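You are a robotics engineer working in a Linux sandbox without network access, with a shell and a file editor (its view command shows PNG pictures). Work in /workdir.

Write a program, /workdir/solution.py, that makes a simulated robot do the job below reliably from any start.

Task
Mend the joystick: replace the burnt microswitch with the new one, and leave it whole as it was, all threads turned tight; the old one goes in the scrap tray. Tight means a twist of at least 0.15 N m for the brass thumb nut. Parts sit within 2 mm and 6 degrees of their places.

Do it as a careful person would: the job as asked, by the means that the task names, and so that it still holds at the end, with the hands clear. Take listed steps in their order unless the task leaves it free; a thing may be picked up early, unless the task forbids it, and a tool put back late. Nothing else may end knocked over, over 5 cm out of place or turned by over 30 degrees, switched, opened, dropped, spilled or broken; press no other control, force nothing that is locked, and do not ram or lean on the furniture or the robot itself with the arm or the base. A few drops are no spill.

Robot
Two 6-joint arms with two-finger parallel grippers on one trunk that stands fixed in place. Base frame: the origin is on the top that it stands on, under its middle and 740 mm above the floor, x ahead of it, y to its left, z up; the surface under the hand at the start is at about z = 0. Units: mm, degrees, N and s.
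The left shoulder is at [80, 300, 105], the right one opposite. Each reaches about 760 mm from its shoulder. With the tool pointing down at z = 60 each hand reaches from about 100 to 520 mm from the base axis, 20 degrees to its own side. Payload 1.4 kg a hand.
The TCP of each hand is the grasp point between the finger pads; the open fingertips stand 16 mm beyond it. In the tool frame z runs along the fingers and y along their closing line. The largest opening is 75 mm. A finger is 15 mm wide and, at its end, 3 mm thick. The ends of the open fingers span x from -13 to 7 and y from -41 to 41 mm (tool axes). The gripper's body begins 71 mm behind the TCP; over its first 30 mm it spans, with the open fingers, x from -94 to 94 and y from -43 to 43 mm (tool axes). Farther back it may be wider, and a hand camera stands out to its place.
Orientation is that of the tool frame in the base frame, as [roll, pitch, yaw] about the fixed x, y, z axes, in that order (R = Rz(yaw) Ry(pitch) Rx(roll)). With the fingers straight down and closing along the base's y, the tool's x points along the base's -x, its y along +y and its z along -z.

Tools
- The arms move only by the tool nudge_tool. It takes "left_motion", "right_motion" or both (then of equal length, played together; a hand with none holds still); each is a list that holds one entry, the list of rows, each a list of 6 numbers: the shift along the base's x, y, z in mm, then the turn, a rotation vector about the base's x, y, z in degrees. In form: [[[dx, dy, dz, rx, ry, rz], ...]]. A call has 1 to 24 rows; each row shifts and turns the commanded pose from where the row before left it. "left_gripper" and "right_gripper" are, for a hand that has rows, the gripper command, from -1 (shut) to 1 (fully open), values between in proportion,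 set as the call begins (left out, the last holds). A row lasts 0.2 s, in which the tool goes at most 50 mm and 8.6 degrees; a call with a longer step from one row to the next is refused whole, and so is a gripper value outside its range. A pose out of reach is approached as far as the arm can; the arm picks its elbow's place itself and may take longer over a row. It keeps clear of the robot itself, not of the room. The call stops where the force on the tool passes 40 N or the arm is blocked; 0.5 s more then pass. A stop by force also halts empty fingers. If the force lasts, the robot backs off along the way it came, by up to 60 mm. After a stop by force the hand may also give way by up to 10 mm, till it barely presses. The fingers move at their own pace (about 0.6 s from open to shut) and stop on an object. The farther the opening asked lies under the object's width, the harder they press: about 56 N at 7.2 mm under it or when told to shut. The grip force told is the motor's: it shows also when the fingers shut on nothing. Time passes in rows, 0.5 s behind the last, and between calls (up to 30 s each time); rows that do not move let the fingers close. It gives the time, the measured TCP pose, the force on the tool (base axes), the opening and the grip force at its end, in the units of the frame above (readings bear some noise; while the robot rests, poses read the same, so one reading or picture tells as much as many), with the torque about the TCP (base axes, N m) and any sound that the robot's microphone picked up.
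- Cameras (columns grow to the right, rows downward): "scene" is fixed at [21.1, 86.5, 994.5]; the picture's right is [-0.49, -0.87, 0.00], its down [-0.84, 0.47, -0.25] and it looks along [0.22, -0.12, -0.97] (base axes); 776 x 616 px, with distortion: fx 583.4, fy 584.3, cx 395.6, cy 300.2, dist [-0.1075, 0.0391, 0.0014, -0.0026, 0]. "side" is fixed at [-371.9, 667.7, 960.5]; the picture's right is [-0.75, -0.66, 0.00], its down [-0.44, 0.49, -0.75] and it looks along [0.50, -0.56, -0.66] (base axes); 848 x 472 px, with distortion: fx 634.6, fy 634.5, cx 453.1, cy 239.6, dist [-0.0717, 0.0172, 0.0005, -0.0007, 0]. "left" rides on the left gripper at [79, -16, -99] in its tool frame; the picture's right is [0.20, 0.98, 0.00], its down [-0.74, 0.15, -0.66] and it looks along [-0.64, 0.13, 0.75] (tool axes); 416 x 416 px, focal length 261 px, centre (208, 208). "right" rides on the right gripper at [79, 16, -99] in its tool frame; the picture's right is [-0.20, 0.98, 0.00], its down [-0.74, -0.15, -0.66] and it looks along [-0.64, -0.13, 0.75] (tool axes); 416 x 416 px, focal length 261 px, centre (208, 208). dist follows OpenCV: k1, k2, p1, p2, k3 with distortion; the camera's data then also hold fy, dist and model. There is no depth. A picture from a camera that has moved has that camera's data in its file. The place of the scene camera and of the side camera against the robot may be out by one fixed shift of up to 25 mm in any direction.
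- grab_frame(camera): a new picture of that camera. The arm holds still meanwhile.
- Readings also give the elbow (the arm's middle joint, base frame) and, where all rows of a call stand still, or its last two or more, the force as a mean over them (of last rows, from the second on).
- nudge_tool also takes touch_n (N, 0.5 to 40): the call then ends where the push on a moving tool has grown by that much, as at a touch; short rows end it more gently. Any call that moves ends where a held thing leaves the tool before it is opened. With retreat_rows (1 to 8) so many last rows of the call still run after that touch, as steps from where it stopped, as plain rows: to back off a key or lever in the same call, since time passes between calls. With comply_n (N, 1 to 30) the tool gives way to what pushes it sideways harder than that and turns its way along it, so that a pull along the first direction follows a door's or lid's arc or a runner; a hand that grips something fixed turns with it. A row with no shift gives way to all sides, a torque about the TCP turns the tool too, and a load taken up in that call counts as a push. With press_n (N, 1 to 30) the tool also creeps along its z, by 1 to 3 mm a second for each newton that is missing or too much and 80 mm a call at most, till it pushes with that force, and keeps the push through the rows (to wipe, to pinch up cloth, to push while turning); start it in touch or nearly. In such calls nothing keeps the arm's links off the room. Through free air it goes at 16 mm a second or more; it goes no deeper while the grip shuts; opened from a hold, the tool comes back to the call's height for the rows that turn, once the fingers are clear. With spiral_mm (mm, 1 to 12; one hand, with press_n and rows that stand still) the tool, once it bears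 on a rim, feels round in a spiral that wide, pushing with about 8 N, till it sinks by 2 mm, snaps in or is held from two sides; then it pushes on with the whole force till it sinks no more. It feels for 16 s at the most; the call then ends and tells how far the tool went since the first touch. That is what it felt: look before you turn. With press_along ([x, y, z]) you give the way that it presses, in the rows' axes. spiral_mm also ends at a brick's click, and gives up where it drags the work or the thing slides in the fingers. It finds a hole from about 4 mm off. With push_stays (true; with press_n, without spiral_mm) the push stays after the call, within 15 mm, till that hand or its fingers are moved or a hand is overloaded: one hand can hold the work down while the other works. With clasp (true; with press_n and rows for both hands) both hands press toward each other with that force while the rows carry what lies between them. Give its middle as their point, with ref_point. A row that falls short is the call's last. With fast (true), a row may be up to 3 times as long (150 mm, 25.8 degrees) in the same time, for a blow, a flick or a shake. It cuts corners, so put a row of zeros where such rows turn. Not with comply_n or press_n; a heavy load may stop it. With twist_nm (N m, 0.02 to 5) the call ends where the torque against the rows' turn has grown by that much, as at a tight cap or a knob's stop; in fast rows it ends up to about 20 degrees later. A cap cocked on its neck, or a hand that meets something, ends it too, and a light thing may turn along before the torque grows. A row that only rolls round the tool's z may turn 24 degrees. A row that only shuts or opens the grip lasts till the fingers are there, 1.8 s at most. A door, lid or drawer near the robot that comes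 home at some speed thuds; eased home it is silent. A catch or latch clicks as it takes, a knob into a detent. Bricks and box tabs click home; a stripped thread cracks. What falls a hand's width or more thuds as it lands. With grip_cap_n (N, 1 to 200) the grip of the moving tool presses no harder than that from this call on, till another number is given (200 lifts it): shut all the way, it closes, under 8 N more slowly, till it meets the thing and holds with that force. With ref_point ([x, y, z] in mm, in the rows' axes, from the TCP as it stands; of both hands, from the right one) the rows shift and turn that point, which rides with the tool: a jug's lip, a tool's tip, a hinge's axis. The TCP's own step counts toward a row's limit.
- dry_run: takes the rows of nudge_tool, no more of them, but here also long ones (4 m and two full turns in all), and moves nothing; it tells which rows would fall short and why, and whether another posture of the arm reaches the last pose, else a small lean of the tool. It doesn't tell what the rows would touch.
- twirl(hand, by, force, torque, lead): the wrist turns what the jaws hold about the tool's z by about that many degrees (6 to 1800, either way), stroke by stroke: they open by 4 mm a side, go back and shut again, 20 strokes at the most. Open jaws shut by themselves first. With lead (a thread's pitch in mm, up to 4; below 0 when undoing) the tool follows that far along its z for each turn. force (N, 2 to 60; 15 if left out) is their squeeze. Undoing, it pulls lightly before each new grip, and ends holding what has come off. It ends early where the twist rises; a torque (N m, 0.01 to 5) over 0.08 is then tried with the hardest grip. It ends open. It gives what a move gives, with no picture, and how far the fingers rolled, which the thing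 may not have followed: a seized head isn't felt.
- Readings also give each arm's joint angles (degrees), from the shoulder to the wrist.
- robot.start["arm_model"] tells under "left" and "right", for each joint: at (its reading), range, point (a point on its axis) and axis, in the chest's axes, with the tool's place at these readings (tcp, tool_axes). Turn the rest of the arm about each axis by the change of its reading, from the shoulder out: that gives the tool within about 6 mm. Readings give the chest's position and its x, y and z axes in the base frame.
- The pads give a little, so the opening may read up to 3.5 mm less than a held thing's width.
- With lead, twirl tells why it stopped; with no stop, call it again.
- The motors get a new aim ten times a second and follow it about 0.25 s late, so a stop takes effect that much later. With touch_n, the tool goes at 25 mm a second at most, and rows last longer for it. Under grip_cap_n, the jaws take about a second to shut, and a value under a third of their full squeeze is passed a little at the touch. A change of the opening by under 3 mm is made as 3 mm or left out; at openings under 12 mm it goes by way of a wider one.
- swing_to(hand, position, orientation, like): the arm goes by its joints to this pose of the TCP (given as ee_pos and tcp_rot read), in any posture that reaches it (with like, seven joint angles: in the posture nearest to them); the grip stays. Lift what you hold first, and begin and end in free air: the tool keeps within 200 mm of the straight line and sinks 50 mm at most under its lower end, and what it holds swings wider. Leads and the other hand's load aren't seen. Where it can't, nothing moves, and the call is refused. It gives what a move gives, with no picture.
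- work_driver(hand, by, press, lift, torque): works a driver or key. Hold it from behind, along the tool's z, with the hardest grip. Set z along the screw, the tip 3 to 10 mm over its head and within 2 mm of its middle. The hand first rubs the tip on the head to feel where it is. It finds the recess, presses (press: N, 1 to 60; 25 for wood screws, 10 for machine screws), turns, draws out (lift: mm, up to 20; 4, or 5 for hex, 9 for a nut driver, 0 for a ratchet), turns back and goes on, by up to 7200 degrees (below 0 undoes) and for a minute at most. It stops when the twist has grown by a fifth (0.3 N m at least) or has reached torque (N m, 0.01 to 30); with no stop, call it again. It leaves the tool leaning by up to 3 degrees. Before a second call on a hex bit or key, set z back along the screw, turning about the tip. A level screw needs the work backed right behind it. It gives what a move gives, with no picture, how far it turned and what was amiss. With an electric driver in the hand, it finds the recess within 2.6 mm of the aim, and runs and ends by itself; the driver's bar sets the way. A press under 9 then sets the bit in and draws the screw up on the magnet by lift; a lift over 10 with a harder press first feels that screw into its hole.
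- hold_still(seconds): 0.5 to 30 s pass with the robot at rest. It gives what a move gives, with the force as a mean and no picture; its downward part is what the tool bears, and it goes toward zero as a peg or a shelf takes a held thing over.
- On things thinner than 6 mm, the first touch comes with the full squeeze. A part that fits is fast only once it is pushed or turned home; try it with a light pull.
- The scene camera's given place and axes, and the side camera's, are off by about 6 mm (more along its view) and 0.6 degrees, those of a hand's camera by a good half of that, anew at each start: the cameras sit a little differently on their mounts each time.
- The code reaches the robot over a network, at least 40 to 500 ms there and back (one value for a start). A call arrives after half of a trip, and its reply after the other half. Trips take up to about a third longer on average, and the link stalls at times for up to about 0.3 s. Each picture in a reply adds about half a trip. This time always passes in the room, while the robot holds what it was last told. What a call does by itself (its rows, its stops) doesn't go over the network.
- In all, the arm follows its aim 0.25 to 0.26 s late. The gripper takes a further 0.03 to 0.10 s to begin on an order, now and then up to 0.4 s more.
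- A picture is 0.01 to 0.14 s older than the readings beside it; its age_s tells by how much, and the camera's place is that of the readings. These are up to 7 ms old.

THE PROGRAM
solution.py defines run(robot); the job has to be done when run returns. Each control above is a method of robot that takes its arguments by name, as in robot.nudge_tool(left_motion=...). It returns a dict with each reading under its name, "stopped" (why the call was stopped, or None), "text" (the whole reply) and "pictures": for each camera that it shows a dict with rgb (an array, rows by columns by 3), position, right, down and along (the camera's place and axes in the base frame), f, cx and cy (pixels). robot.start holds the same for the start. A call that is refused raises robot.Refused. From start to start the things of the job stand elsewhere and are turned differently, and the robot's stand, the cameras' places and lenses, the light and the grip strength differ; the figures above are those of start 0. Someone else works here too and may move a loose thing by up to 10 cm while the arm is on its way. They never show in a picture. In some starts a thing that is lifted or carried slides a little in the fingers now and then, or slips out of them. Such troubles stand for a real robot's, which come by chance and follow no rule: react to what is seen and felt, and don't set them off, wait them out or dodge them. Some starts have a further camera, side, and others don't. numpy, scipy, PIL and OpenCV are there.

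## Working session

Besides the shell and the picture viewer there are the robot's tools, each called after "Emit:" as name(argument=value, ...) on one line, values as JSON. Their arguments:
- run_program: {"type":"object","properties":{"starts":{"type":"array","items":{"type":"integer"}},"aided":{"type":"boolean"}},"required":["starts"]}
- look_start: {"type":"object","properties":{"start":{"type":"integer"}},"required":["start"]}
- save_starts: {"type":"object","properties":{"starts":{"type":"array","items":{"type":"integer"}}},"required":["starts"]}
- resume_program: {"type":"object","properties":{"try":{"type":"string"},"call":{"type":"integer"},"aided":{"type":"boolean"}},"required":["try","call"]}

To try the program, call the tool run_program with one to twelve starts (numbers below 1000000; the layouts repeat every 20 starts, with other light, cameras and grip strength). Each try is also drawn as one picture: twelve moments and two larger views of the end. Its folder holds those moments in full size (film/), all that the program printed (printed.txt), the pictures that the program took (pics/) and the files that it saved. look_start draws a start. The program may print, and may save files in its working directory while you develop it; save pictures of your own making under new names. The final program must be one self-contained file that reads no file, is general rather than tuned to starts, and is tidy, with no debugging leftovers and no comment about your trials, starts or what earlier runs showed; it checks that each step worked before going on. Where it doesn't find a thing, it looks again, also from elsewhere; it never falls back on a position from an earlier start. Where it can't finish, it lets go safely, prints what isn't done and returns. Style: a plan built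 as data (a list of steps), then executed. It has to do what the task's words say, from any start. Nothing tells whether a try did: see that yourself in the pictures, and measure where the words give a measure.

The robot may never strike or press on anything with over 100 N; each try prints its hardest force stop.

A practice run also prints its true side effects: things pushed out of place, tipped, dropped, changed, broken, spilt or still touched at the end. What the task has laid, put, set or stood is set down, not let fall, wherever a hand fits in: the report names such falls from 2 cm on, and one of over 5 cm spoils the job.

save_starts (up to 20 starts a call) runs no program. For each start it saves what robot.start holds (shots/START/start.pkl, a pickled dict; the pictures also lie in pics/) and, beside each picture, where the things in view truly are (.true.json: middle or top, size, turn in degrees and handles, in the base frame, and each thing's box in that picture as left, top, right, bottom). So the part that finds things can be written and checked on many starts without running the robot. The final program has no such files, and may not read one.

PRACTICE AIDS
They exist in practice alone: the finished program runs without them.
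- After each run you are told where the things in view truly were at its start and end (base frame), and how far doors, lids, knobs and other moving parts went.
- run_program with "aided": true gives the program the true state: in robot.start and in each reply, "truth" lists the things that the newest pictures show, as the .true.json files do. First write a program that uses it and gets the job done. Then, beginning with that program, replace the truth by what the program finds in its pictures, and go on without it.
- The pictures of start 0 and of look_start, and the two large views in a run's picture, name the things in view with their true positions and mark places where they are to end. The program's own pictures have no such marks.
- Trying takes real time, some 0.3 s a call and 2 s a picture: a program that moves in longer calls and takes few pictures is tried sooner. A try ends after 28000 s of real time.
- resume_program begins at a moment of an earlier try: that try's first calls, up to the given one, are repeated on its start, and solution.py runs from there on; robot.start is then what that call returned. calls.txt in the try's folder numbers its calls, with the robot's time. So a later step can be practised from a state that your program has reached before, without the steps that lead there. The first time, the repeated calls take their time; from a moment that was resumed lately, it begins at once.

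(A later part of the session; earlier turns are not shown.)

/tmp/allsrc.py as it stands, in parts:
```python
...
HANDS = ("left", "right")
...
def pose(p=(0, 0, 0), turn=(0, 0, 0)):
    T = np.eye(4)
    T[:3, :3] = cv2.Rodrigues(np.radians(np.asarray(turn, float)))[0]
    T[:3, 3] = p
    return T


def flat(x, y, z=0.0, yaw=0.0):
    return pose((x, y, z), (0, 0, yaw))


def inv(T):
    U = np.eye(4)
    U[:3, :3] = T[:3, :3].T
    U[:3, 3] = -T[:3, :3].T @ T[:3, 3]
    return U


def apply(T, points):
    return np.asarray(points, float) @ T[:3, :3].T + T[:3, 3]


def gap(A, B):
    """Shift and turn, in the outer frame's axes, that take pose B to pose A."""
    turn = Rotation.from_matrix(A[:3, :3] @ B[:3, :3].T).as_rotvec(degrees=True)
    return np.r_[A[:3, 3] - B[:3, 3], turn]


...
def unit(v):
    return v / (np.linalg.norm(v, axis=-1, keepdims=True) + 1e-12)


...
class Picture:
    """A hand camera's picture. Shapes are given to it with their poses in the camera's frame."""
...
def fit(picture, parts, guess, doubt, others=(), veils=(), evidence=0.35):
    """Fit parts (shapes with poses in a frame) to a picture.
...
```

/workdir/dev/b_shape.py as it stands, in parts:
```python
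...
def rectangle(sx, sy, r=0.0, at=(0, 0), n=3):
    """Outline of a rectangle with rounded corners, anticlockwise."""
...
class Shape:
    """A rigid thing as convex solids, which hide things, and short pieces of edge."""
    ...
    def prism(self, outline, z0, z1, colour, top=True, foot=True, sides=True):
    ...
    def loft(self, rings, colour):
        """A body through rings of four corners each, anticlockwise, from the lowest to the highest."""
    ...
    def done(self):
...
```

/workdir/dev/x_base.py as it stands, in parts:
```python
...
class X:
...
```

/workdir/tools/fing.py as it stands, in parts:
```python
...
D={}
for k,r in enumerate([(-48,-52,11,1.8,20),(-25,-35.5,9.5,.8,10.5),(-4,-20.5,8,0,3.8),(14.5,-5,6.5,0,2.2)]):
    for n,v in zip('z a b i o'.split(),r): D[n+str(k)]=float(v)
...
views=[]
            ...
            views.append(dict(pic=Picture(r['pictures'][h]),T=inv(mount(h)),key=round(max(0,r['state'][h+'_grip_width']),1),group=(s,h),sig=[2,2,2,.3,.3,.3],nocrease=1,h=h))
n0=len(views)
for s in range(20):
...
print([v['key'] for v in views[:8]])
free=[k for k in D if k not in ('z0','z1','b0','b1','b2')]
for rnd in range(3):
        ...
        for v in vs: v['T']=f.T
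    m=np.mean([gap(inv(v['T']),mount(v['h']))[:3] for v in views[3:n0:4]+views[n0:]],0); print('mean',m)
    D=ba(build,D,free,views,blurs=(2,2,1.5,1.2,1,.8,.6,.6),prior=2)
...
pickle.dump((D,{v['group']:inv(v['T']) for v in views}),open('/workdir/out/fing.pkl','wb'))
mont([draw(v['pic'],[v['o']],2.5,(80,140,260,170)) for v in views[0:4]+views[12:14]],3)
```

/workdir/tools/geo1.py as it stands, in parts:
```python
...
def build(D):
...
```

View /workdir/out/m.png

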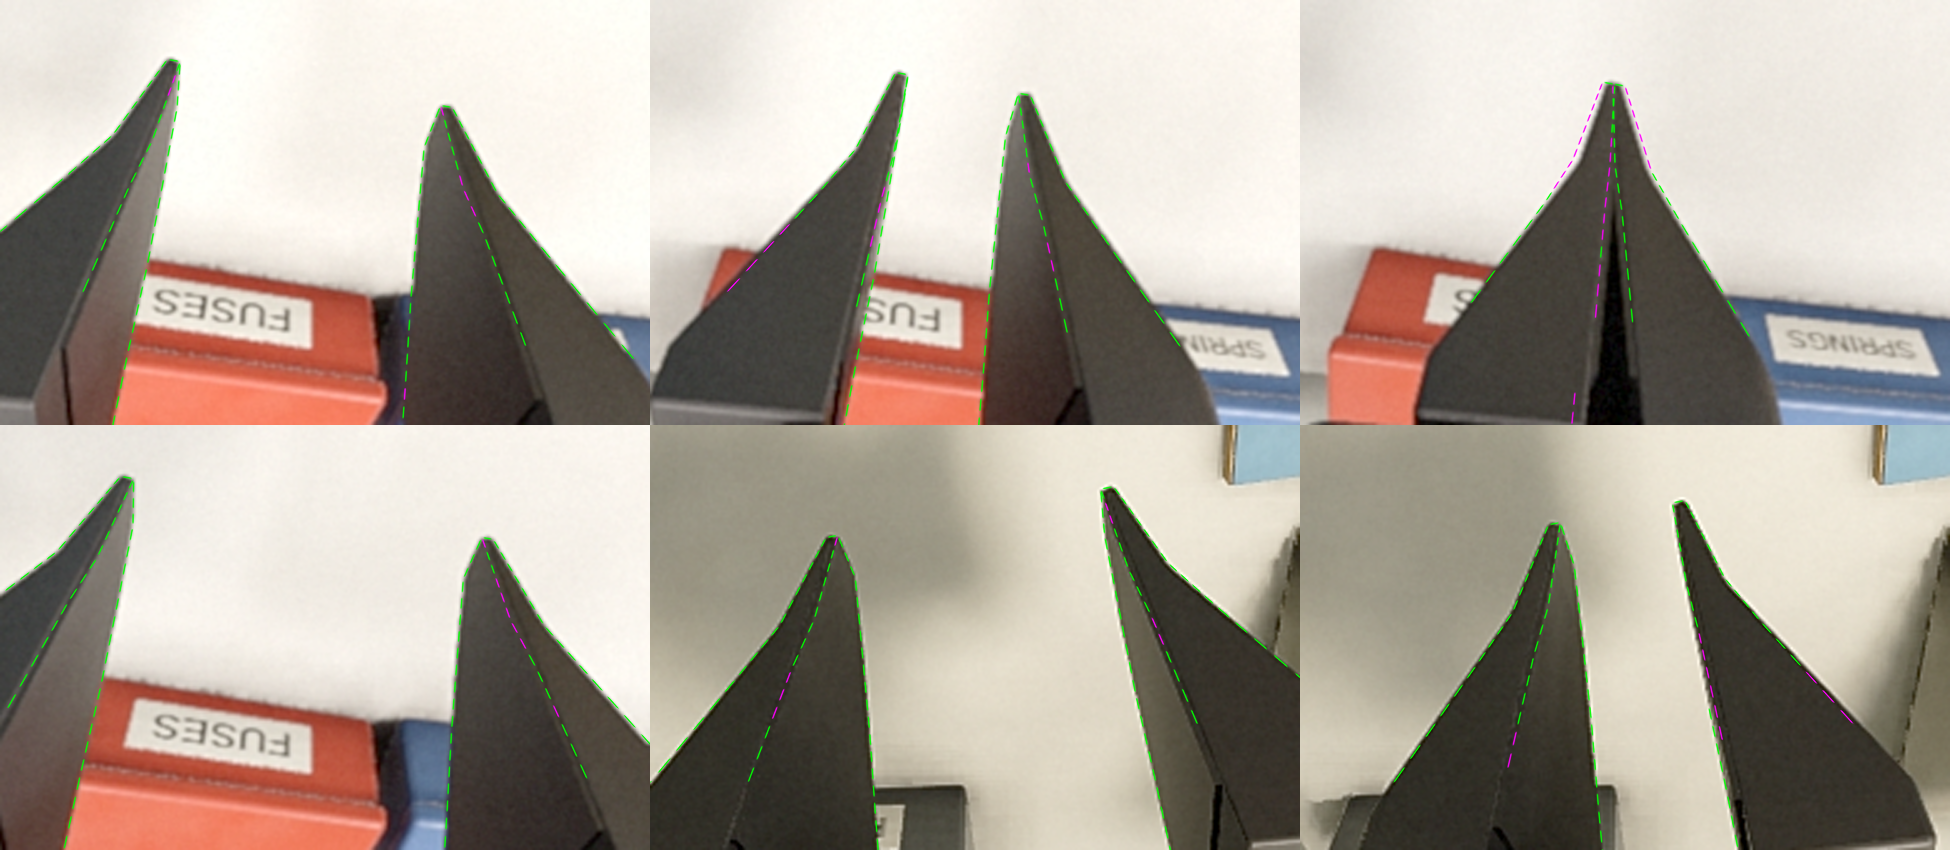

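```bash
cd /workdir; python3 - <<'E'
s=open('tools/fing.py').read()
s=s.replace("[(-48,-52,11,1.8,20),(-25,-35.5,9.5,.8,10.5),(-4,-20.5,8,0,3.8),(14.5,-5,6.5,0,2.2)]","[(-48,-60,9,2.6,19.5),(-25,-40,7.5,1.4,11.2),(-12,-28,6.8,.5,7.2),(14,-6,5.8,0,2.5)]")
s=s.replace("('z0','z1','b0','b1','b2')","('z0','z1')").replace("n0=len(views)","views=[v for v in views if v['key']>5]; n0=len(views)").replace("views[3:n0:4]","views[2:n0:3]").replace("views[0:4]+views[12:14]","views[0:3]+views[9:12]")
open('tools/fing.py','w').write(s)
E
python3 tools/fing.py | grep -v '^ \|share'
```

```text
[56.0, 24.0, 74.7, 56.0, 24.0, 74.7, 56.2, 24.2]
mean [ 0.49 -0.26  0.01]
a0=-61.69(0.63) b0=6.18(0.34) i0=3.08(0.09) o0=22.18(0.22) a1=-40.90(0.48) b1=6.13(0.32) i1=1.72(0.06) o1=12.52(0.19) z2=-12.15(0.42) a2=-28.69(0.45) b2=5.92(0.31) i2=0.68(0.05) o2=7.40(0.10) z3=14.25(0.35) a3=-5.75(0.35) b3=5.86(0.31) i3=-0.03(0.06) o3=2.74(0.08)
mean [ 0.26 -0.26 -0.15]
a0=-62.07(0.62) b0=5.95(0.34) i0=3.11(0.09) o0=22.29(0.22) a1=-41.20(0.48) b1=5.95(0.32) i1=1.74(0.06) o1=12.58(0.19) z2=-12.06(0.40) a2=-28.88(0.43) b2=5.75(0.31) i2=0.69(0.05) o2=7.41(0.09) z3=14.33(0.35) a3=-5.93(0.35) b3=5.70(0.31) i3=-0.03(0.06) o3=2.75(0.08)
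mean [ 0.1  -0.26 -0.08]
a0=-62.19(0.63) b0=5.92(0.34) i0=3.12(0.09) o0=22.30(0.22) a1=-41.23(0.48) b1=5.92(0.32) i1=1.74(0.06) o1=12.58(0.19) z2=-12.08(0.40) a2=-28.95(0.44) b2=5.72(0.31) i2=0.69(0.05) o2=7.41(0.09) z3=14.35(0.35) a3=-5.94(0.35) b3=5.66(0.31) i3=-0.03(0.06) o3=2.75(0.08)
[ 0.16 -0.27 -0.08 -0.06  0.01  0.03] [-0.11 -0.24  0.06  0.02 -0.02 -0.03] [2.93 2.14 3.39 0.16 0.12 0.14] [6.07 6.45 6.3  0.37 0.27 0.47]
```

```bash
cd /workdir; cat > dev/d_parts.py <<'E'
# ---------------------------------------------------------------- the hand and the joystick's parts

FINGER = ((-60, -70, 5.9, 3.8, 28), (-48, -62.2, 5.9, 3.1, 22.3), (-25, -41.2, 5.9, 1.74, 12.6),
          (-12.1, -28.9, 5.75, 0.69, 7.4), (14.35, -5.9, 5.7, 0.0, 2.75))   # z, x from, x to, y from, y to
TIP = 14.35


def finger_shape(side):
    rings = []
    for z, x0, x1, inner, outer in FINGER:
        y0, y1 = sorted((side * inner, side * outer))
        rings.append(np.array([(x1, y1, z), (x0, y1, z), (x0, y0, z), (x1, y0, z)]))
    return Shape(4).loft(rings, "black").done()


FINGERS = {side: finger_shape(side) for side in (1, -1)}
PALM = Shape().prism(rectangle(100, 150, at=(-28, 0)), -100, -60, "black").done()


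def fingers_at(width):
    return [(shape, flat(0, side * width / 2)) for side, shape in FINGERS.items()]


def nominal_mount(hand):
    side = 1 if hand == "left" else -1
    axes = np.array([[side * 0.203, 0.979, 0], [-0.738, side * 0.153, -0.657], [-0.644, side * 0.133, 0.754]])
    T = pose((79.15, -16.4 * side, -99.3))
    T[:3, :3] = Rotation.from_matrix(axes.T).as_matrix()
    return T


E
cat > dev/e_arm.py <<'E'
# ---------------------------------------------------------------- arm kinematics

JOINTS = [0, 1, 3, 4, 5, 6]


class Chain:
    def __init__(self, start, hand):
        model = start["arm_model"][hand]
        self.at = np.array(model["at"])[JOINTS]
        self.range = np.array(model["range"])[JOINTS]
        self.points = np.array(model["point"])[JOINTS] + start["chest position"]
        self.axes = unit(np.array(model["axis"])[JOINTS])
        self.tool = pose(np.array(model["tcp"]) + start["chest position"])
        self.tool[:3, :3] = Rotation.from_matrix(np.array(model["tool_axes"]).T).as_matrix()

    def frames(self, q):
        """The tool's pose, and a point on each joint's axis with that axis."""
        R, p = np.eye(3), np.zeros(3)
        points, axes = np.empty((6, 3)), np.empty((6, 3))
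        for k in range(6):
            points[k], axes[k] = R @ self.points[k] + p, R @ self.axes[k]
            R = R @ cv2.Rodrigues(self.axes[k] * np.radians(q[k] - self.at[k]))[0]
            p = points[k] - R @ self.points[k]
        T = np.eye(4)
        T[:3, :3], T[:3, 3] = R, p
        return T @ self.tool, points, axes

    def forward(self, q):
        return self.frames(q)[0]

    def jacobian(self, q):
        T, points, axes = self.frames(q)
        return T, np.vstack([np.radians(np.cross(axes, T[:3, 3] - points).T), axes.T])

    def inverse(self, T, q):
        """Joint angles for a pose, from q on; None if it is out of reach."""
        q = np.array(q, float)
        for _ in range(30):
            now, J = self.jacobian(q)
            miss = gap(T, now)
            if np.abs(miss).max() < 2e-3:
                return q
            step = np.linalg.solve(J.T @ J + 1e-4 * np.eye(6), J.T @ miss)
            q += step * min(1.0, 25 / np.abs(step).max())
        return None


E
cat > tools/kerr.py <<'E'
import sys,time; sys.path.insert(0,'/workdir/tools')
from ld import *
import geo1
D=dict(geo1.D); D.update(bz=18,wx=60,wy0=60,wy1=65,mz0=75,mz1=76.6,mx=65,my=135,hx=70.4,hy=106.4,hz=86.8,hr=2,pr=4.5,gz=121.6,yz=113.6,lz=104.6,nz1=134.1,nz0=124.6,sx=30,sw=3.8,sp=10,scx=20,scy=62,scz=78)
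S=geo1.build(D); M=pickle.load(open('/workdir/out/fing.pkl','rb'))[1]
def rp(r,h):
    T=np.eye(4); T[:3,3]=r[h+'_ee_pos']; T[:3,:3]=Rotation.from_euler('xyz',r[h+'_tcp_rot'],degrees=True).as_matrix(); return T
out={}
for s in (1,2,7,10):
    L=pickle.load(open(f'/workdir/runs/005_start{s}/log.pkl','rb')); c=L[0]['c']; J=flat(c[0],c[1]); F=J@pose((0,0,110))
    for h in HANDS:
        ch=Chain(L[0]['start'],h); rows=[]
        for r in [r for r in L if 'state' in r and h in r['pictures']][4:]:
            pic=Picture(r['pictures'][h]); st=r['state']; Tr=pic.read_pose@inv(nominal_mount(h))
            veil=[(a,inv(M[s,h])@p) for a,p in fingers_at(75)]
            f=fit(pic,[(S,pose((0,0,-110)))],inv(pic.read_pose)@F,np.diag([10,10,10,2.5,2.5,2.5])**2,[(geo1.board,inv(pic.read_pose)@J)],veil)
            f=fit(pic,[(S,pose((0,0,-110)))],f.T,np.diag([2,2,2,1,1,1])**2,[(geo1.board,f.T@pose((0,0,-110)))],veil)
            Tt=F@inv(f.T)@inv(M[s,h]); q=ch.inverse(rp(st,h),np.array(st[h+'_joint angles'])[JOINTS]); qt=ch.inverse(Tt,q); qc=ch.inverse(st['cmd'],q)
            rows.append(dict(q=q,qt=qt,qc=qc,Tt=Tt,Tr=rp(st,h),share=f.share,S=f.sureness,F=F,m=inv(rp(st,h))@pic.read_pose))
            if s in (2,): print(s,h,q.round(),'dq',qt-q,'cmd-q',qc-q,'err',gap(Tt,rp(st,h)),round(f.share,2))
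        out[s,h]=(ch,rows); d=np.array([r['qt']-r['q'] for r in rows]); print(s,h,'mean',d.mean(0),'sd',d.std(0),'minshare',min(r['share'] for r in rows))
pickle.dump({k:v[1] for k,v in out.items()},open('/workdir/out/kerr.pkl','wb'))
E
python3 tools/kerr.py | sed 's/  */ /g'
```

```text
1 left mean [0.35 0.21 0.36 1. 1.97 1.98] sd [0.2 0.36 0.45 0.27 0.25 0.17] minshare 0.6590904332430124
1 right mean [-0.13 1.15 -0.27 1.24 1.41 -1.75] sd [0.33 0.16 0.23 0.18 0.32 0.31] minshare 0.7004492512673399
2 left [45. -6. 96. 82. 90. -2.] dq [-0.7 1.27 -0.91 2.14 1.22 -0.1 ] cmd-q [0.28 0.1 0.53 0.39 0.1 0.3 ] err [ 1.23 7.7 -0.28 2.62 0.94 0.74] 0.73
2 left [ 58. -21. 108. 75. 104. 87.] dq [-1.82 0.58 0.19 1.2 0.06 -1.5 ] cmd-q [-0.01 -0.15 0.28 -0.34 0.13 -0.06] err [ 3.49 8.98 -4.94 2.23 0.85 0.45] 0.73
2 left [ 39. -14. 103. 66. 92. 21.] dq [-0.62 1.32 -0.68 1.96 0.68 -0.24] cmd-q [-0.38 0.17 -0.61 -0.12 -0.66 -0.31] err [-0.06 6.46 -4. 2.2 1.57 0.67] 0.74
2 left [ 51. -18. 113. 56. 89. -2.] dq [-1.15 1.23 -0.43 2.04 0.63 -0.6 ] cmd-q [ 0.19 -0.12 0.18 -0.3 -0.23 -0.35] err [ 2.26 9.15 -5.5 2.72 1.17 0.91] 0.72
2 left [ 50. -18. 112. 56. 89. -3.] dq [-0.78 1.18 -0.4 2.06 0.71 -0.5 ] cmd-q [-0.41 -0.16 -0.47 0.21 -0.5 -0.44] err [ 0.9 8.32 -5.42 2.72 1.16 0.68] 0.72
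2 left [ 52. -18. 112. 56. 89. -2.] dq [-1.11 1.18 -0.37 2.02 0.52 -0.63] cmd-q [-0.11 0.03 -0.55 0.07 0.06 -0. ] err [ 2.03 8.91 -5.53 2.68 1.16 0.8 ] 0.71
2 left [ 45. -13. 106. 71. 89. -1.] dq [-0.87 1. -0.37 1.79 0.64 -0.65] cmd-q [-0.13 0.28 -0.69 0.51 0.55 0.35] err [ 0.32 7.88 -2.49 2.25 1.18 0.4 ] 0.72
2 left [ 53. -11. 99. 73. 90. -2.] dq [-0.84 1.29 -0.67 2.24 1. -0.21] cmd-q [ 0.23 0.6 -0.87 0.43 0.16 -0.37] err [ 1.87 8.47 -3.13 2.87 0.96 0.95] 0.7
2 left [ 46. -12. 98. 75. 90. 35.] dq [-0.73 1.27 -0.54 1.95 0.61 -0.47] cmd-q [-0.12 -0.59 -0.41 0.39 0.23 0.37] err [ 0.73 6.78 -4. 2.44 1.34 0.47] 0.74
2 left [ 51. 2. 88. 76. 88. -43.] dq [-0.68 1.03 -0.48 1.93 1.24 -0.21] cmd-q [ 0.04 0.39 -0.35 0.17 -0.32 -0.46] err [ 2.19 8.82 -2.84 2.71 0.57 0.73] 0.71
2 left [ 51. 2. 87. 77. 88. -44.] dq [-0.27 0.8 -0.25 1.71 1.43 0.22] cmd-q [-0.31 0.42 -0.54 0.32 -0.42 -0.3 ] err [ 0.63 7.82 -2.72 2.61 0.39 0.79] 0.69
2 left [ 52. 3. 87. 77. 88. -42.] dq [-0.6 1.08 -0.52 1.99 1.35 -0.15] cmd-q [ 0.26 0.32 -0.18 0.12 0.03 0.12] err [ 2.19 8.75 -2.92 2.83 0.51 0.74] 0.77
2 left [ 39. -17. 103. 72. 80. -27.] dq [-0.8 1.01 -0.41 1.95 0.75 -0.54] cmd-q [ 0.14 -0.53 0.44 -0.28 -0.21 0.47] err [-0.37 7.72 -3.53 2.22 1.39 0.58] 0.74
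2 left [ 30. -34. 119. 69. 66. -63.] dq [-1.26 0.85 0.02 1.77 0.69 -0.78] cmd-q [-0.04 -0.52 0.57 -0.27 -0.26 0.05] err [-0.89 8.06 -5.42 1.95 1.57 0.89] 0.74
2 left [ 45. -12. 102. 72. 81. -29.] dq [-0.92 0.71 -0.1 1.73 0.99 -0.45] cmd-q [ 0.2 0.34 -0.29 0.34 0.31 0.28] err [ 0.77 9.17 -3.3 2.36 0.88 0.77] 0.72
2 left [ 59. -27. 108. 83. 99. -90.] dq [-1.54 0.33 0.4 1.29 0.85 -1.26] cmd-q [ 0.09 -0.54 0.74 0.19 0.42 -0.47] err [ 2.98 9.52 -3.15 2.49 0.2 0.56] 0.76
2 left [ 57. -27. 108. 83. 99. -92.] dq [-1.47 0.43 0.37 1.27 0.75 -1.49] cmd-q [-0.13 -0.51 0.06 0.24 0.05 -0.38] err [ 2.63 8.73 -3.38 2.53 0.35 0.23] 0.77
2 left [ 60. -27. 108. 84. 99. -89.] dq [-1.79 0.31 0.4 1.31 0.77 -1.52] cmd-q [ 0.31 -0.09 -0.19 0.28 0.52 0.18] err [ 3.5 9.97 -3.07 2.53 0.2 0.53] 0.76
2 left mean [-1. 0.94 -0.26 1.8 0.83 -0.62] sd [0.42 0.33 0.38 0.31 0.32 0.5 ] minshare 0.6923425257652764
2 right [60. 21. 63. 81. 90. -3.] dq [-1.35 2.44 -2.17 4.39 0.56 -4.09] cmd-q [ 0.13 0.82 -1.21 0.88 -0.19 0.27] err [ 7.05 -14.48 -6.02 -4.73 1.15 2.52] 0.74
2 right [62. 2. 88. 62. 96. 31.] dq [-1.79 1.92 -0.79 3.39 -0.21 -4.43] cmd-q [ 0. -0.52 0.3 -0.17 0.19 0.25] err [ 6.75 -15.22 -11.23 -5.15 0.91 2.28] 0.74
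2 right [64. 20. 60. 82. 92. 35.] dq [-1.39 2.59 -2.29 4.48 0.46 -3.94] cmd-q [ 0.12 0.56 -0.61 0.41 -0.44 0.51] err [ 7.2 -14.56 -8.46 -5.05 0.91 2.29] 0.71
2 right [ 66. 20. 64. 78. 102. 45.] dq [-1.56 2.53 -1.9 4.07 0.02 -4.1 ] cmd-q [ 0.07 -0.91 0.45 -0.43 0.26 0.07] err [ 7.46 -14.75 -9.92 -5.54 1.25 2.29] 0.77
2 right [ 66. 20. 62. 78. 102. 44.] dq [-1.44 2.44 -1.88 4.01 0.06 -4.03] cmd-q [-0.03 0.32 -0.27 0.12 0.25 -0.1 ] err [ 6.93 -14.26 -9.8 -5.43 1.11 2.31] 0.76
2 right [ 67. 19. 64. 78. 102. 45.] dq [-1.57 2.38 -1.65 3.92 0.07 -4.06] cmd-q [ 0.18 -0.99 0.19 -0.14 0.37 0.15] err [ 7.5 -14.96 -9.87 -5.49 1.19 2.23] 0.77
2 right [ 71. 13. 72. 78. 91. -22.] dq [-1.92 1.91 -0.94 4. 0.17 -4.45] cmd-q [ 0.36 -0.64 0.21 0.25 -0.22 -0.21] err [ 10.78 -15.05 -7.6 -5.17 0.51 2.35] 0.76
2 right [ 55. 14. 76. 73. 79. -61.] dq [-1.03 2.19 -1.79 4.27 1.26 -4.02] cmd-q [-0.19 0.25 1.09 -0.5 -0.48 -0.41] err [ 5.73 -12.52 -7.32 -4.5 0.42 2.46] 0.75
2 right [ 54. 10. 76. 74. 79. -89.] dq [-1.11 2.63 -2.14 4.36 0.76 -4.13] cmd-q [-0.22 -0.71 0.43 0.16 0.16 -0.34] err [ 5.03 -9.55 -9.51 -4.42 0.92 2.55] 0.74
2 right [ 62. -6. 98. 52. 82. -16.] dq [-2.05 2.17 -1.1 4.2 -0.4 -4.62] cmd-q [ 0.26 -0.82 0.74 -0.63 0.39 0.42] err [ 8.47 -14.35 -12.34 -5.06 0.41 2.01] 0.75
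2 right [ 62. -6. 98. 52. 82. -16.] dq [-1.99 2.15 -1.14 4.27 -0.44 -4.67] cmd-q [ 0.07 0.16 -0.49 0.08 0.19 0.18] err [ 8.08 -14.24 -12.23 -5.08 0.39 2.12] 0.76
2 right [ 62. -7. 99. 52. 82. -16.] dq [-2.2 2.07 -1.02 4.21 -0.59 -4.81] cmd-q [ 0.06 -0.36 0.13 0.18 0.27 0.29] err [ 8.76 -14.7 -12.24 -5.04 0.36 2.11] 0.75
2 right [ 64. 23. 64. 81. 89. -30.] dq [-1.62 2.16 -1.61 4.1 0.49 -4.31] cmd-q [ 0.42 0.87 -1.03 0.5 0.73 0.03] err [ 9.13 -14.66 -6.29 -4.68 1. 2.54] 0.77
2 right [ 71. 18. 67. 84. 89. -70.] dq [-1.32 1.67 -0.4 3.44 1.23 -3.83] cmd-q [ 0.32 -0.66 0.26 0.24 -0.01 -0.41] err [ 9.32 -12.73 -8.61 -5.05 -0.18 2.27] 0.81
2 right [67. 17. 74. 59. 93. 14.] dq [-1.2 2.28 -1.55 4.16 -0.01 -4.05] cmd-q [-0.04 -0.34 0.51 -0.49 0.64 0.29] err [ 6.86 -13.81 -12.97 -5.43 0.37 2.38] 0.76
2 right [64. 2. 84. 69. 96. 41.] dq [-1.56 1.83 -0.73 3.39 -0.17 -4.44] cmd-q [ 0.12 -0.7 0.66 0.22 0.47 0.48] err [ 5.21 -14.54 -10.08 -5.08 0.92 2.61] 0.71
2 right [64. 2. 84. 70. 96. 40.] dq [-1.54 1.76 -0.73 3.45 -0.14 -4.37] cmd-q [ 0.09 0.19 -0.26 0.24 0.41 0.35] err [ 4.96 -14.76 -9.79 -5.07 0.93 2.56] 0.7
2 right [64. 2. 85. 70. 96. 41.] dq [-1.88 1.72 -0.6 3.33 -0.18 -4.45] cmd-q [ 0.28 -0.83 0.55 0.17 0.57 0.35] err [ 6.58 -15.54 -9.91 -5.03 0.93 2.31] 0.71
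2 right mean [-1.58 2.16 -1.36 3.97 0.16 -4.27] sd [0.32 0.3 0.58 0.38 0.52 0.27] minshare 0.7014532208349582
7 left mean [-0.49 0.7 -0.4 1.81 0.75 0. ] sd [0.31 0.46 0.56 0.38 0.47 0.37] minshare 0.6596221662331926
7 right mean [-0.64 0.88 -0.42 1.45 -0.24 -2.21] sd [0.22 0.28 0.43 0.38 0.27 0.28] minshare 0.6705515844335093
10 left mean [-0.62 -0.18 0.43 1.25 -0.12 1.91] sd [0.24 0.33 0.3 0.24 0.34 0.23] minshare 0.6925552774721331
10 right mean [-3.06 2.05 -1.39 4.42 -1.37 -2.39] sd [0.48 0.45 0.73 0.64 0.54 0.41] minshare 0.7032958317880459
```

```bash
cd /workdir; cat > tools/kerr2.py <<'E'
import sys,time; sys.path.insert(0,'/workdir/tools')
from ld import *
data=pickle.load(open('/workdir/out/kerr.pkl','rb'))
def tw(T,p):  # world shift/turn about p -> gap at T
    B=np.eye(6); d=T[:3,3]-p; B[:3,3:]=np.radians(np.array([[0,d[2],-d[1]],[-d[2],0,d[0]],[d[1],-d[0],0]])); return B
def feats(ch,r,prev,use):
    q=r['q']; T,pts,ax=ch.frames(q); _,J=ch.jacobian(q); cols=[];sig=[];names=[]
    def add(n,c,s):
        if n in use: cols.append(c); sig.extend(np.broadcast_to(s,c.shape[1])); names.extend([n]*c.shape[1])
    add('off',J,1.5)
    add('base',tw(T,pts[0]),[2,2,1,.5,.5,1])
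    R=T[:3,:3]; add('tool',np.block([[R,0*R],[0*R,R]]),[1,1,1,.4,.4,.4])
    # gravity torque (unit masses)
    masses=[(1,(pts[1]+pts[2])/2,1.2),(2,(pts[2]+pts[3])/2,1.0),(3,pts[4],.4),(4,pts[5],.4),(5,apply(T,[-30,0,-100]),.7)]
    tau=np.array([sum(m*np.cross(c-pts[j],[0,0,-9.81e-3])@ax[j] for k,c,m in masses if k>=j) for j in range(6)])
    add('flex',J*tau,[0,.1,.1,.5,.5,.5]); add('slack',J*np.tanh(tau/.05),.3)
    add('play',J*np.clip((r['qc']-q)/.3,-1,1),.2)
    add('dir',J*r['dir'],.2)
    add('gain',J*(q-[45,0,90,75,90,0])/57,.5)
    add('sin',np.c_[J*np.sin(np.radians(q)),J*np.cos(np.radians(q))],.5)
    add('len',np.array([np.r_[unit(pts[2]-pts[1]),0,0,0],np.r_[unit(pts[3]-pts[2]),0,0,0]]).T,1)
    return np.hstack(cols),np.array(sig,float),names,tau
for use in (['off'],['off','tool'],['off','base'],['off','base','tool'],['off','base','tool','flex'],['off','base','tool','slack'],['off','base','tool','dir'],['off','base','tool','play'],['off','base','tool','gain'],['off','base','tool','sin'],['off','base','tool','len'],['off','base','tool','flex','dir','sin','slack']):
    E=[];TH=[]
    for (s,h),rows in data.items():
        ch=Chain(pickle.load(open(f'/workdir/shots/{s}/start.pkl','rb')),h); X=[];Y=[];W=[]
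        d=np.zeros(6)
        for k,r in enumerate(rows):
            d=np.clip(d+(r['q']-rows[k-1]['q'])/.2,-1,1) if k else d; r['dir']=d
            x,sig,names,tau=feats(ch,r,None,use); X.append(x*sig); Y.append(gap(r['Tt'],r['Tr']))
            B=tw(r['Tt'],r['F'][:3,3]); _,J=ch.jacobian(r['q'])
            W.append(np.linalg.inv(B@np.linalg.inv(r['S'])@B.T*2+J@J.T*.05**2+np.diag([.15,.15,.15,.05,.05,.05])**2))
        H=sum(x.T@w@x for x,w in zip(X,W))+np.eye(len(sig)); g=sum(x.T@w@y for x,w,y in zip(X,W,Y))
        TH.append(np.linalg.solve(H,g)*sig)
        for k,(x,w,y) in enumerate(zip(X,W,Y)):
            ks=[j for j in range(len(X)) if np.abs(rows[j]['q']-rows[k]['q']).max()<6]
            th=np.linalg.solve(H-sum(X[j].T@W[j]@X[j] for j in ks),g-sum(X[j].T@W[j]@Y[j] for j in ks)); E.append(y-x@th)
    E=np.array(E); print(use,'rms',np.sqrt((E**2).mean(0)),'max',np.abs(E).max(0))
    if use==['off','base','tool']: print(np.array(TH))
TH=np.array(TH)
for n in use: k=[i for i,a in enumerate(names) if a==n]; print(n,TH[:,k].mean(0),TH[:,k].std(0))
print(tau)
print(np.array([gap(r['m'],nominal_mount(h)) for (s,h),rows in data.items() for r in rows[:2]])[:8])
E
python3 tools/kerr2.py | sed 's/  */ /g'
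```

```text
['off'] rms [1.04 1.26 0.87 0.26 0.34 0.26] max [2.9 4.33 2.75 1.29 1.66 0.62]
['off', 'tool'] rms [1.02 1.22 0.8 0.26 0.31 0.24] max [2.74 3.69 2.04 0.77 1.45 0.59]
['off', 'base'] rms [0.84 0.91 0.55 0.21 0.3 0.2 ] max [2.39 2.34 1.51 0.6 1.64 0.55]
['off', 'base', 'tool'] rms [0.72 0.83 0.51 0.2 0.27 0.19] max [1.91 2.29 1.59 0.58 1.45 0.52]
[[ 0.22 -0.17 0.97 0.31 1.31 2.01 3.2 1.13 0.89 0.53 -0.45 -0.1 0.79 -0.3 -1.91 -0.16 0.07 -0.11]
 [ 0.3 0.84 -0.15 1.36 1.06 -1.05 5.27 -0.01 -1.44 -0.21 -0.36 0.13 1.09 0.02 -1.39 0.06 0.15 -0.08]
 [-0.05 0.28 0.34 1.84 0.54 0.44 7.09 1.12 -1.2 0.21 -0.37 0.02 0.07 -0.46 -1.62 -0.16 0.29 0.02]
 [-0.07 0.62 0.6 2.99 0.14 -2.49 12.09 -1.69 0.89 -0.49 -0.29 -0.03 0.42 0.18 -1.88 -0.06 0.39 -0.2 ]
 [-0.19 0.52 0.49 1.12 0.2 0.41 4.25 0.57 0.41 0.06 -0.38 0.08 0.53 -0.73 -2.06 -0.32 0.24 0.06]
 [-0.01 0.42 0.48 0.91 -0.35 -1.36 5.49 -1.38 0.36 -0.21 -0.33 -0.01 0.53 0.23 -1.55 -0.02 0.22 -0.13]
 [-0.26 0.17 0.39 0.85 -0.51 2.19 2.32 2.93 -0.31 0.11 -0.28 0.12 0.3 -0.63 -1.35 -0.21 0.26 -0.08]
 [-0.07 0.84 0.05 4.08 -0.27 0.45 14.16 -3.66 -0.02 0.15 0.13 -0.03 0.3 0.34 -1.29 -0.07 0.34 -0.01]]
['off', 'base', 'tool', 'flex'] rms [0.72 0.78 0.48 0.19 0.28 0.19] max [1.87 2.23 1.62 0.56 1.51 0.53]
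['off', 'base', 'tool', 'slack'] rms [0.73 0.84 0.51 0.2 0.28 0.21] max [1.88 2.36 1.65 0.58 1.43 0.55]
['off', 'base', 'tool', 'dir'] rms [0.5 0.78 0.49 0.2 0.27 0.16] max [2.1 2.17 1.43 0.72 1.39 0.47]
['off', 'base', 'tool', 'play'] rms [0.64 0.79 0.54 0.2 0.28 0.16] max [2.08 2.16 1.74 0.68 1.38 0.48]
['off', 'base', 'tool', 'gain'] rms [0.73 0.62 0.47 0.21 0.27 0.24] max [2. 1.93 1.56 0.67 1.5 0.7 ]
['off', 'base', 'tool', 'sin'] rms [0.72 0.62 0.5 0.22 0.27 0.23] max [2. 1.94 1.59 0.63 1.5 0.69]
['off', 'base', 'tool', 'len'] rms [0.72 0.65 0.49 0.2 0.27 0.19] max [1.86 1.98 1.39 0.58 1.46 0.53]
['off', 'base', 'tool', 'flex', 'dir', 'sin', 'slack'] rms [0.49 0.56 0.46 0.21 0.28 0.17] max [2. 1.96 1.29 0.68 1.55 0.46]
off [-0.08 0.36 -0. 1.56 0.22 -0.02] [0.16 0.45 0.35 0.98 0.55 1.63]
base [ 5.89 -0.25 0.21 -0. -0.37 -0.04] [2.99 2.23 0.33 0.22 0.24 0.07]
tool [ 0.61 -0.13 -0.26 -0.12 0.25 -0.08] [0.24 0.37 0.42 0.11 0.11 0.08]
flex [ 0. 0.06 0. 0.26 0.02 -0.01] [0. 0.02 0.02 0.12 0.09 0.01]
dir [-0.14 -0.04 0.01 0.01 -0.04 -0.03] [0.01 0.02 0.02 0.02 0.03 0.03]
sin [ 0.13 0.12 0.02 0.18 0.05 0.02 -0.21 0.03 -0.5 -0.16 0.09 0.02] [0.12 0.14 0.09 0.14 0.07 0.04 0.2 0.17 0.08 0.11 0.21 0.09]
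slack [ 0. 0.01 -0. 0.06 0.03 -0.06] [0. 0.02 0.01 0.04 0.06 0.04]
[ 0. 5.35 5.78 0.91 -0.01 -0. ]
[[-0.2 0.21 -0.72 0. 0.07 -0.08]
 [-0.09 0.04 -0.66 -0.05 -0.02 -0. ]
 [ 0.01 0.32 0.68 -0.02 0.02 -0.04]
 [ 0.44 0.07 0.7 -0.07 0.02 -0.02]
 [-0.55 -0.17 -0.53 -0.08 0.01 0.09]
 [ 0.14 -0.01 -0.55 0.03 -0.02 0.11]
 [ 0.31 0.12 0.41 0.05 -0. 0.04]
 [ 0.7 -0.17 0.33 0.05 -0.07 0.06]]
```

```bash
cd /workdir; ls; ls dev tools runs out; wc -l dev/*.py tools/*.py
```

```text
dev
out
pics
runs
shots
solution.py
start0
tools
dev:
a_geom.py
b_shape.py
c_vision.py
d_parts.py
e_arm.py
x_base.py

out:
fing.pkl
geo1.pkl
geo2.pkl
kerr.pkl
m.png
m2.png
scenes0.png
scenes1.png
scenes2.png
scenes3.png

runs:
002_start0
003_start0
004_start0
005_start1
005_start10
005_start2
005_start7

tools:
__pycache__
ba.py
crop.py
fing.py
fing0.py
geo1.py
geo2.py
kerr.py
kerr2.py
kin0.py
ld.py
m1.py
mock.py
mont.py
summ.py
   64 dev/a_geom.py
  119 dev/b_shape.py
  179 dev/c_vision.py
   31 dev/d_parts.py
   47 dev/e_arm.py
   41 dev/x_base.py
   41 tools/ba.py
   14 tools/crop.py
   47 tools/fing.py
   28 tools/fing0.py
   32 tools/geo1.py
   13 tools/geo2.py
   22 tools/kerr.py
   43 tools/kerr2.py
   42 tools/kin0.py
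   22 tools/ld.py
   14 tools/m1.py
   27 tools/mock.py
   12 tools/mont.py
    9 tools/summ.py
  847 total
```

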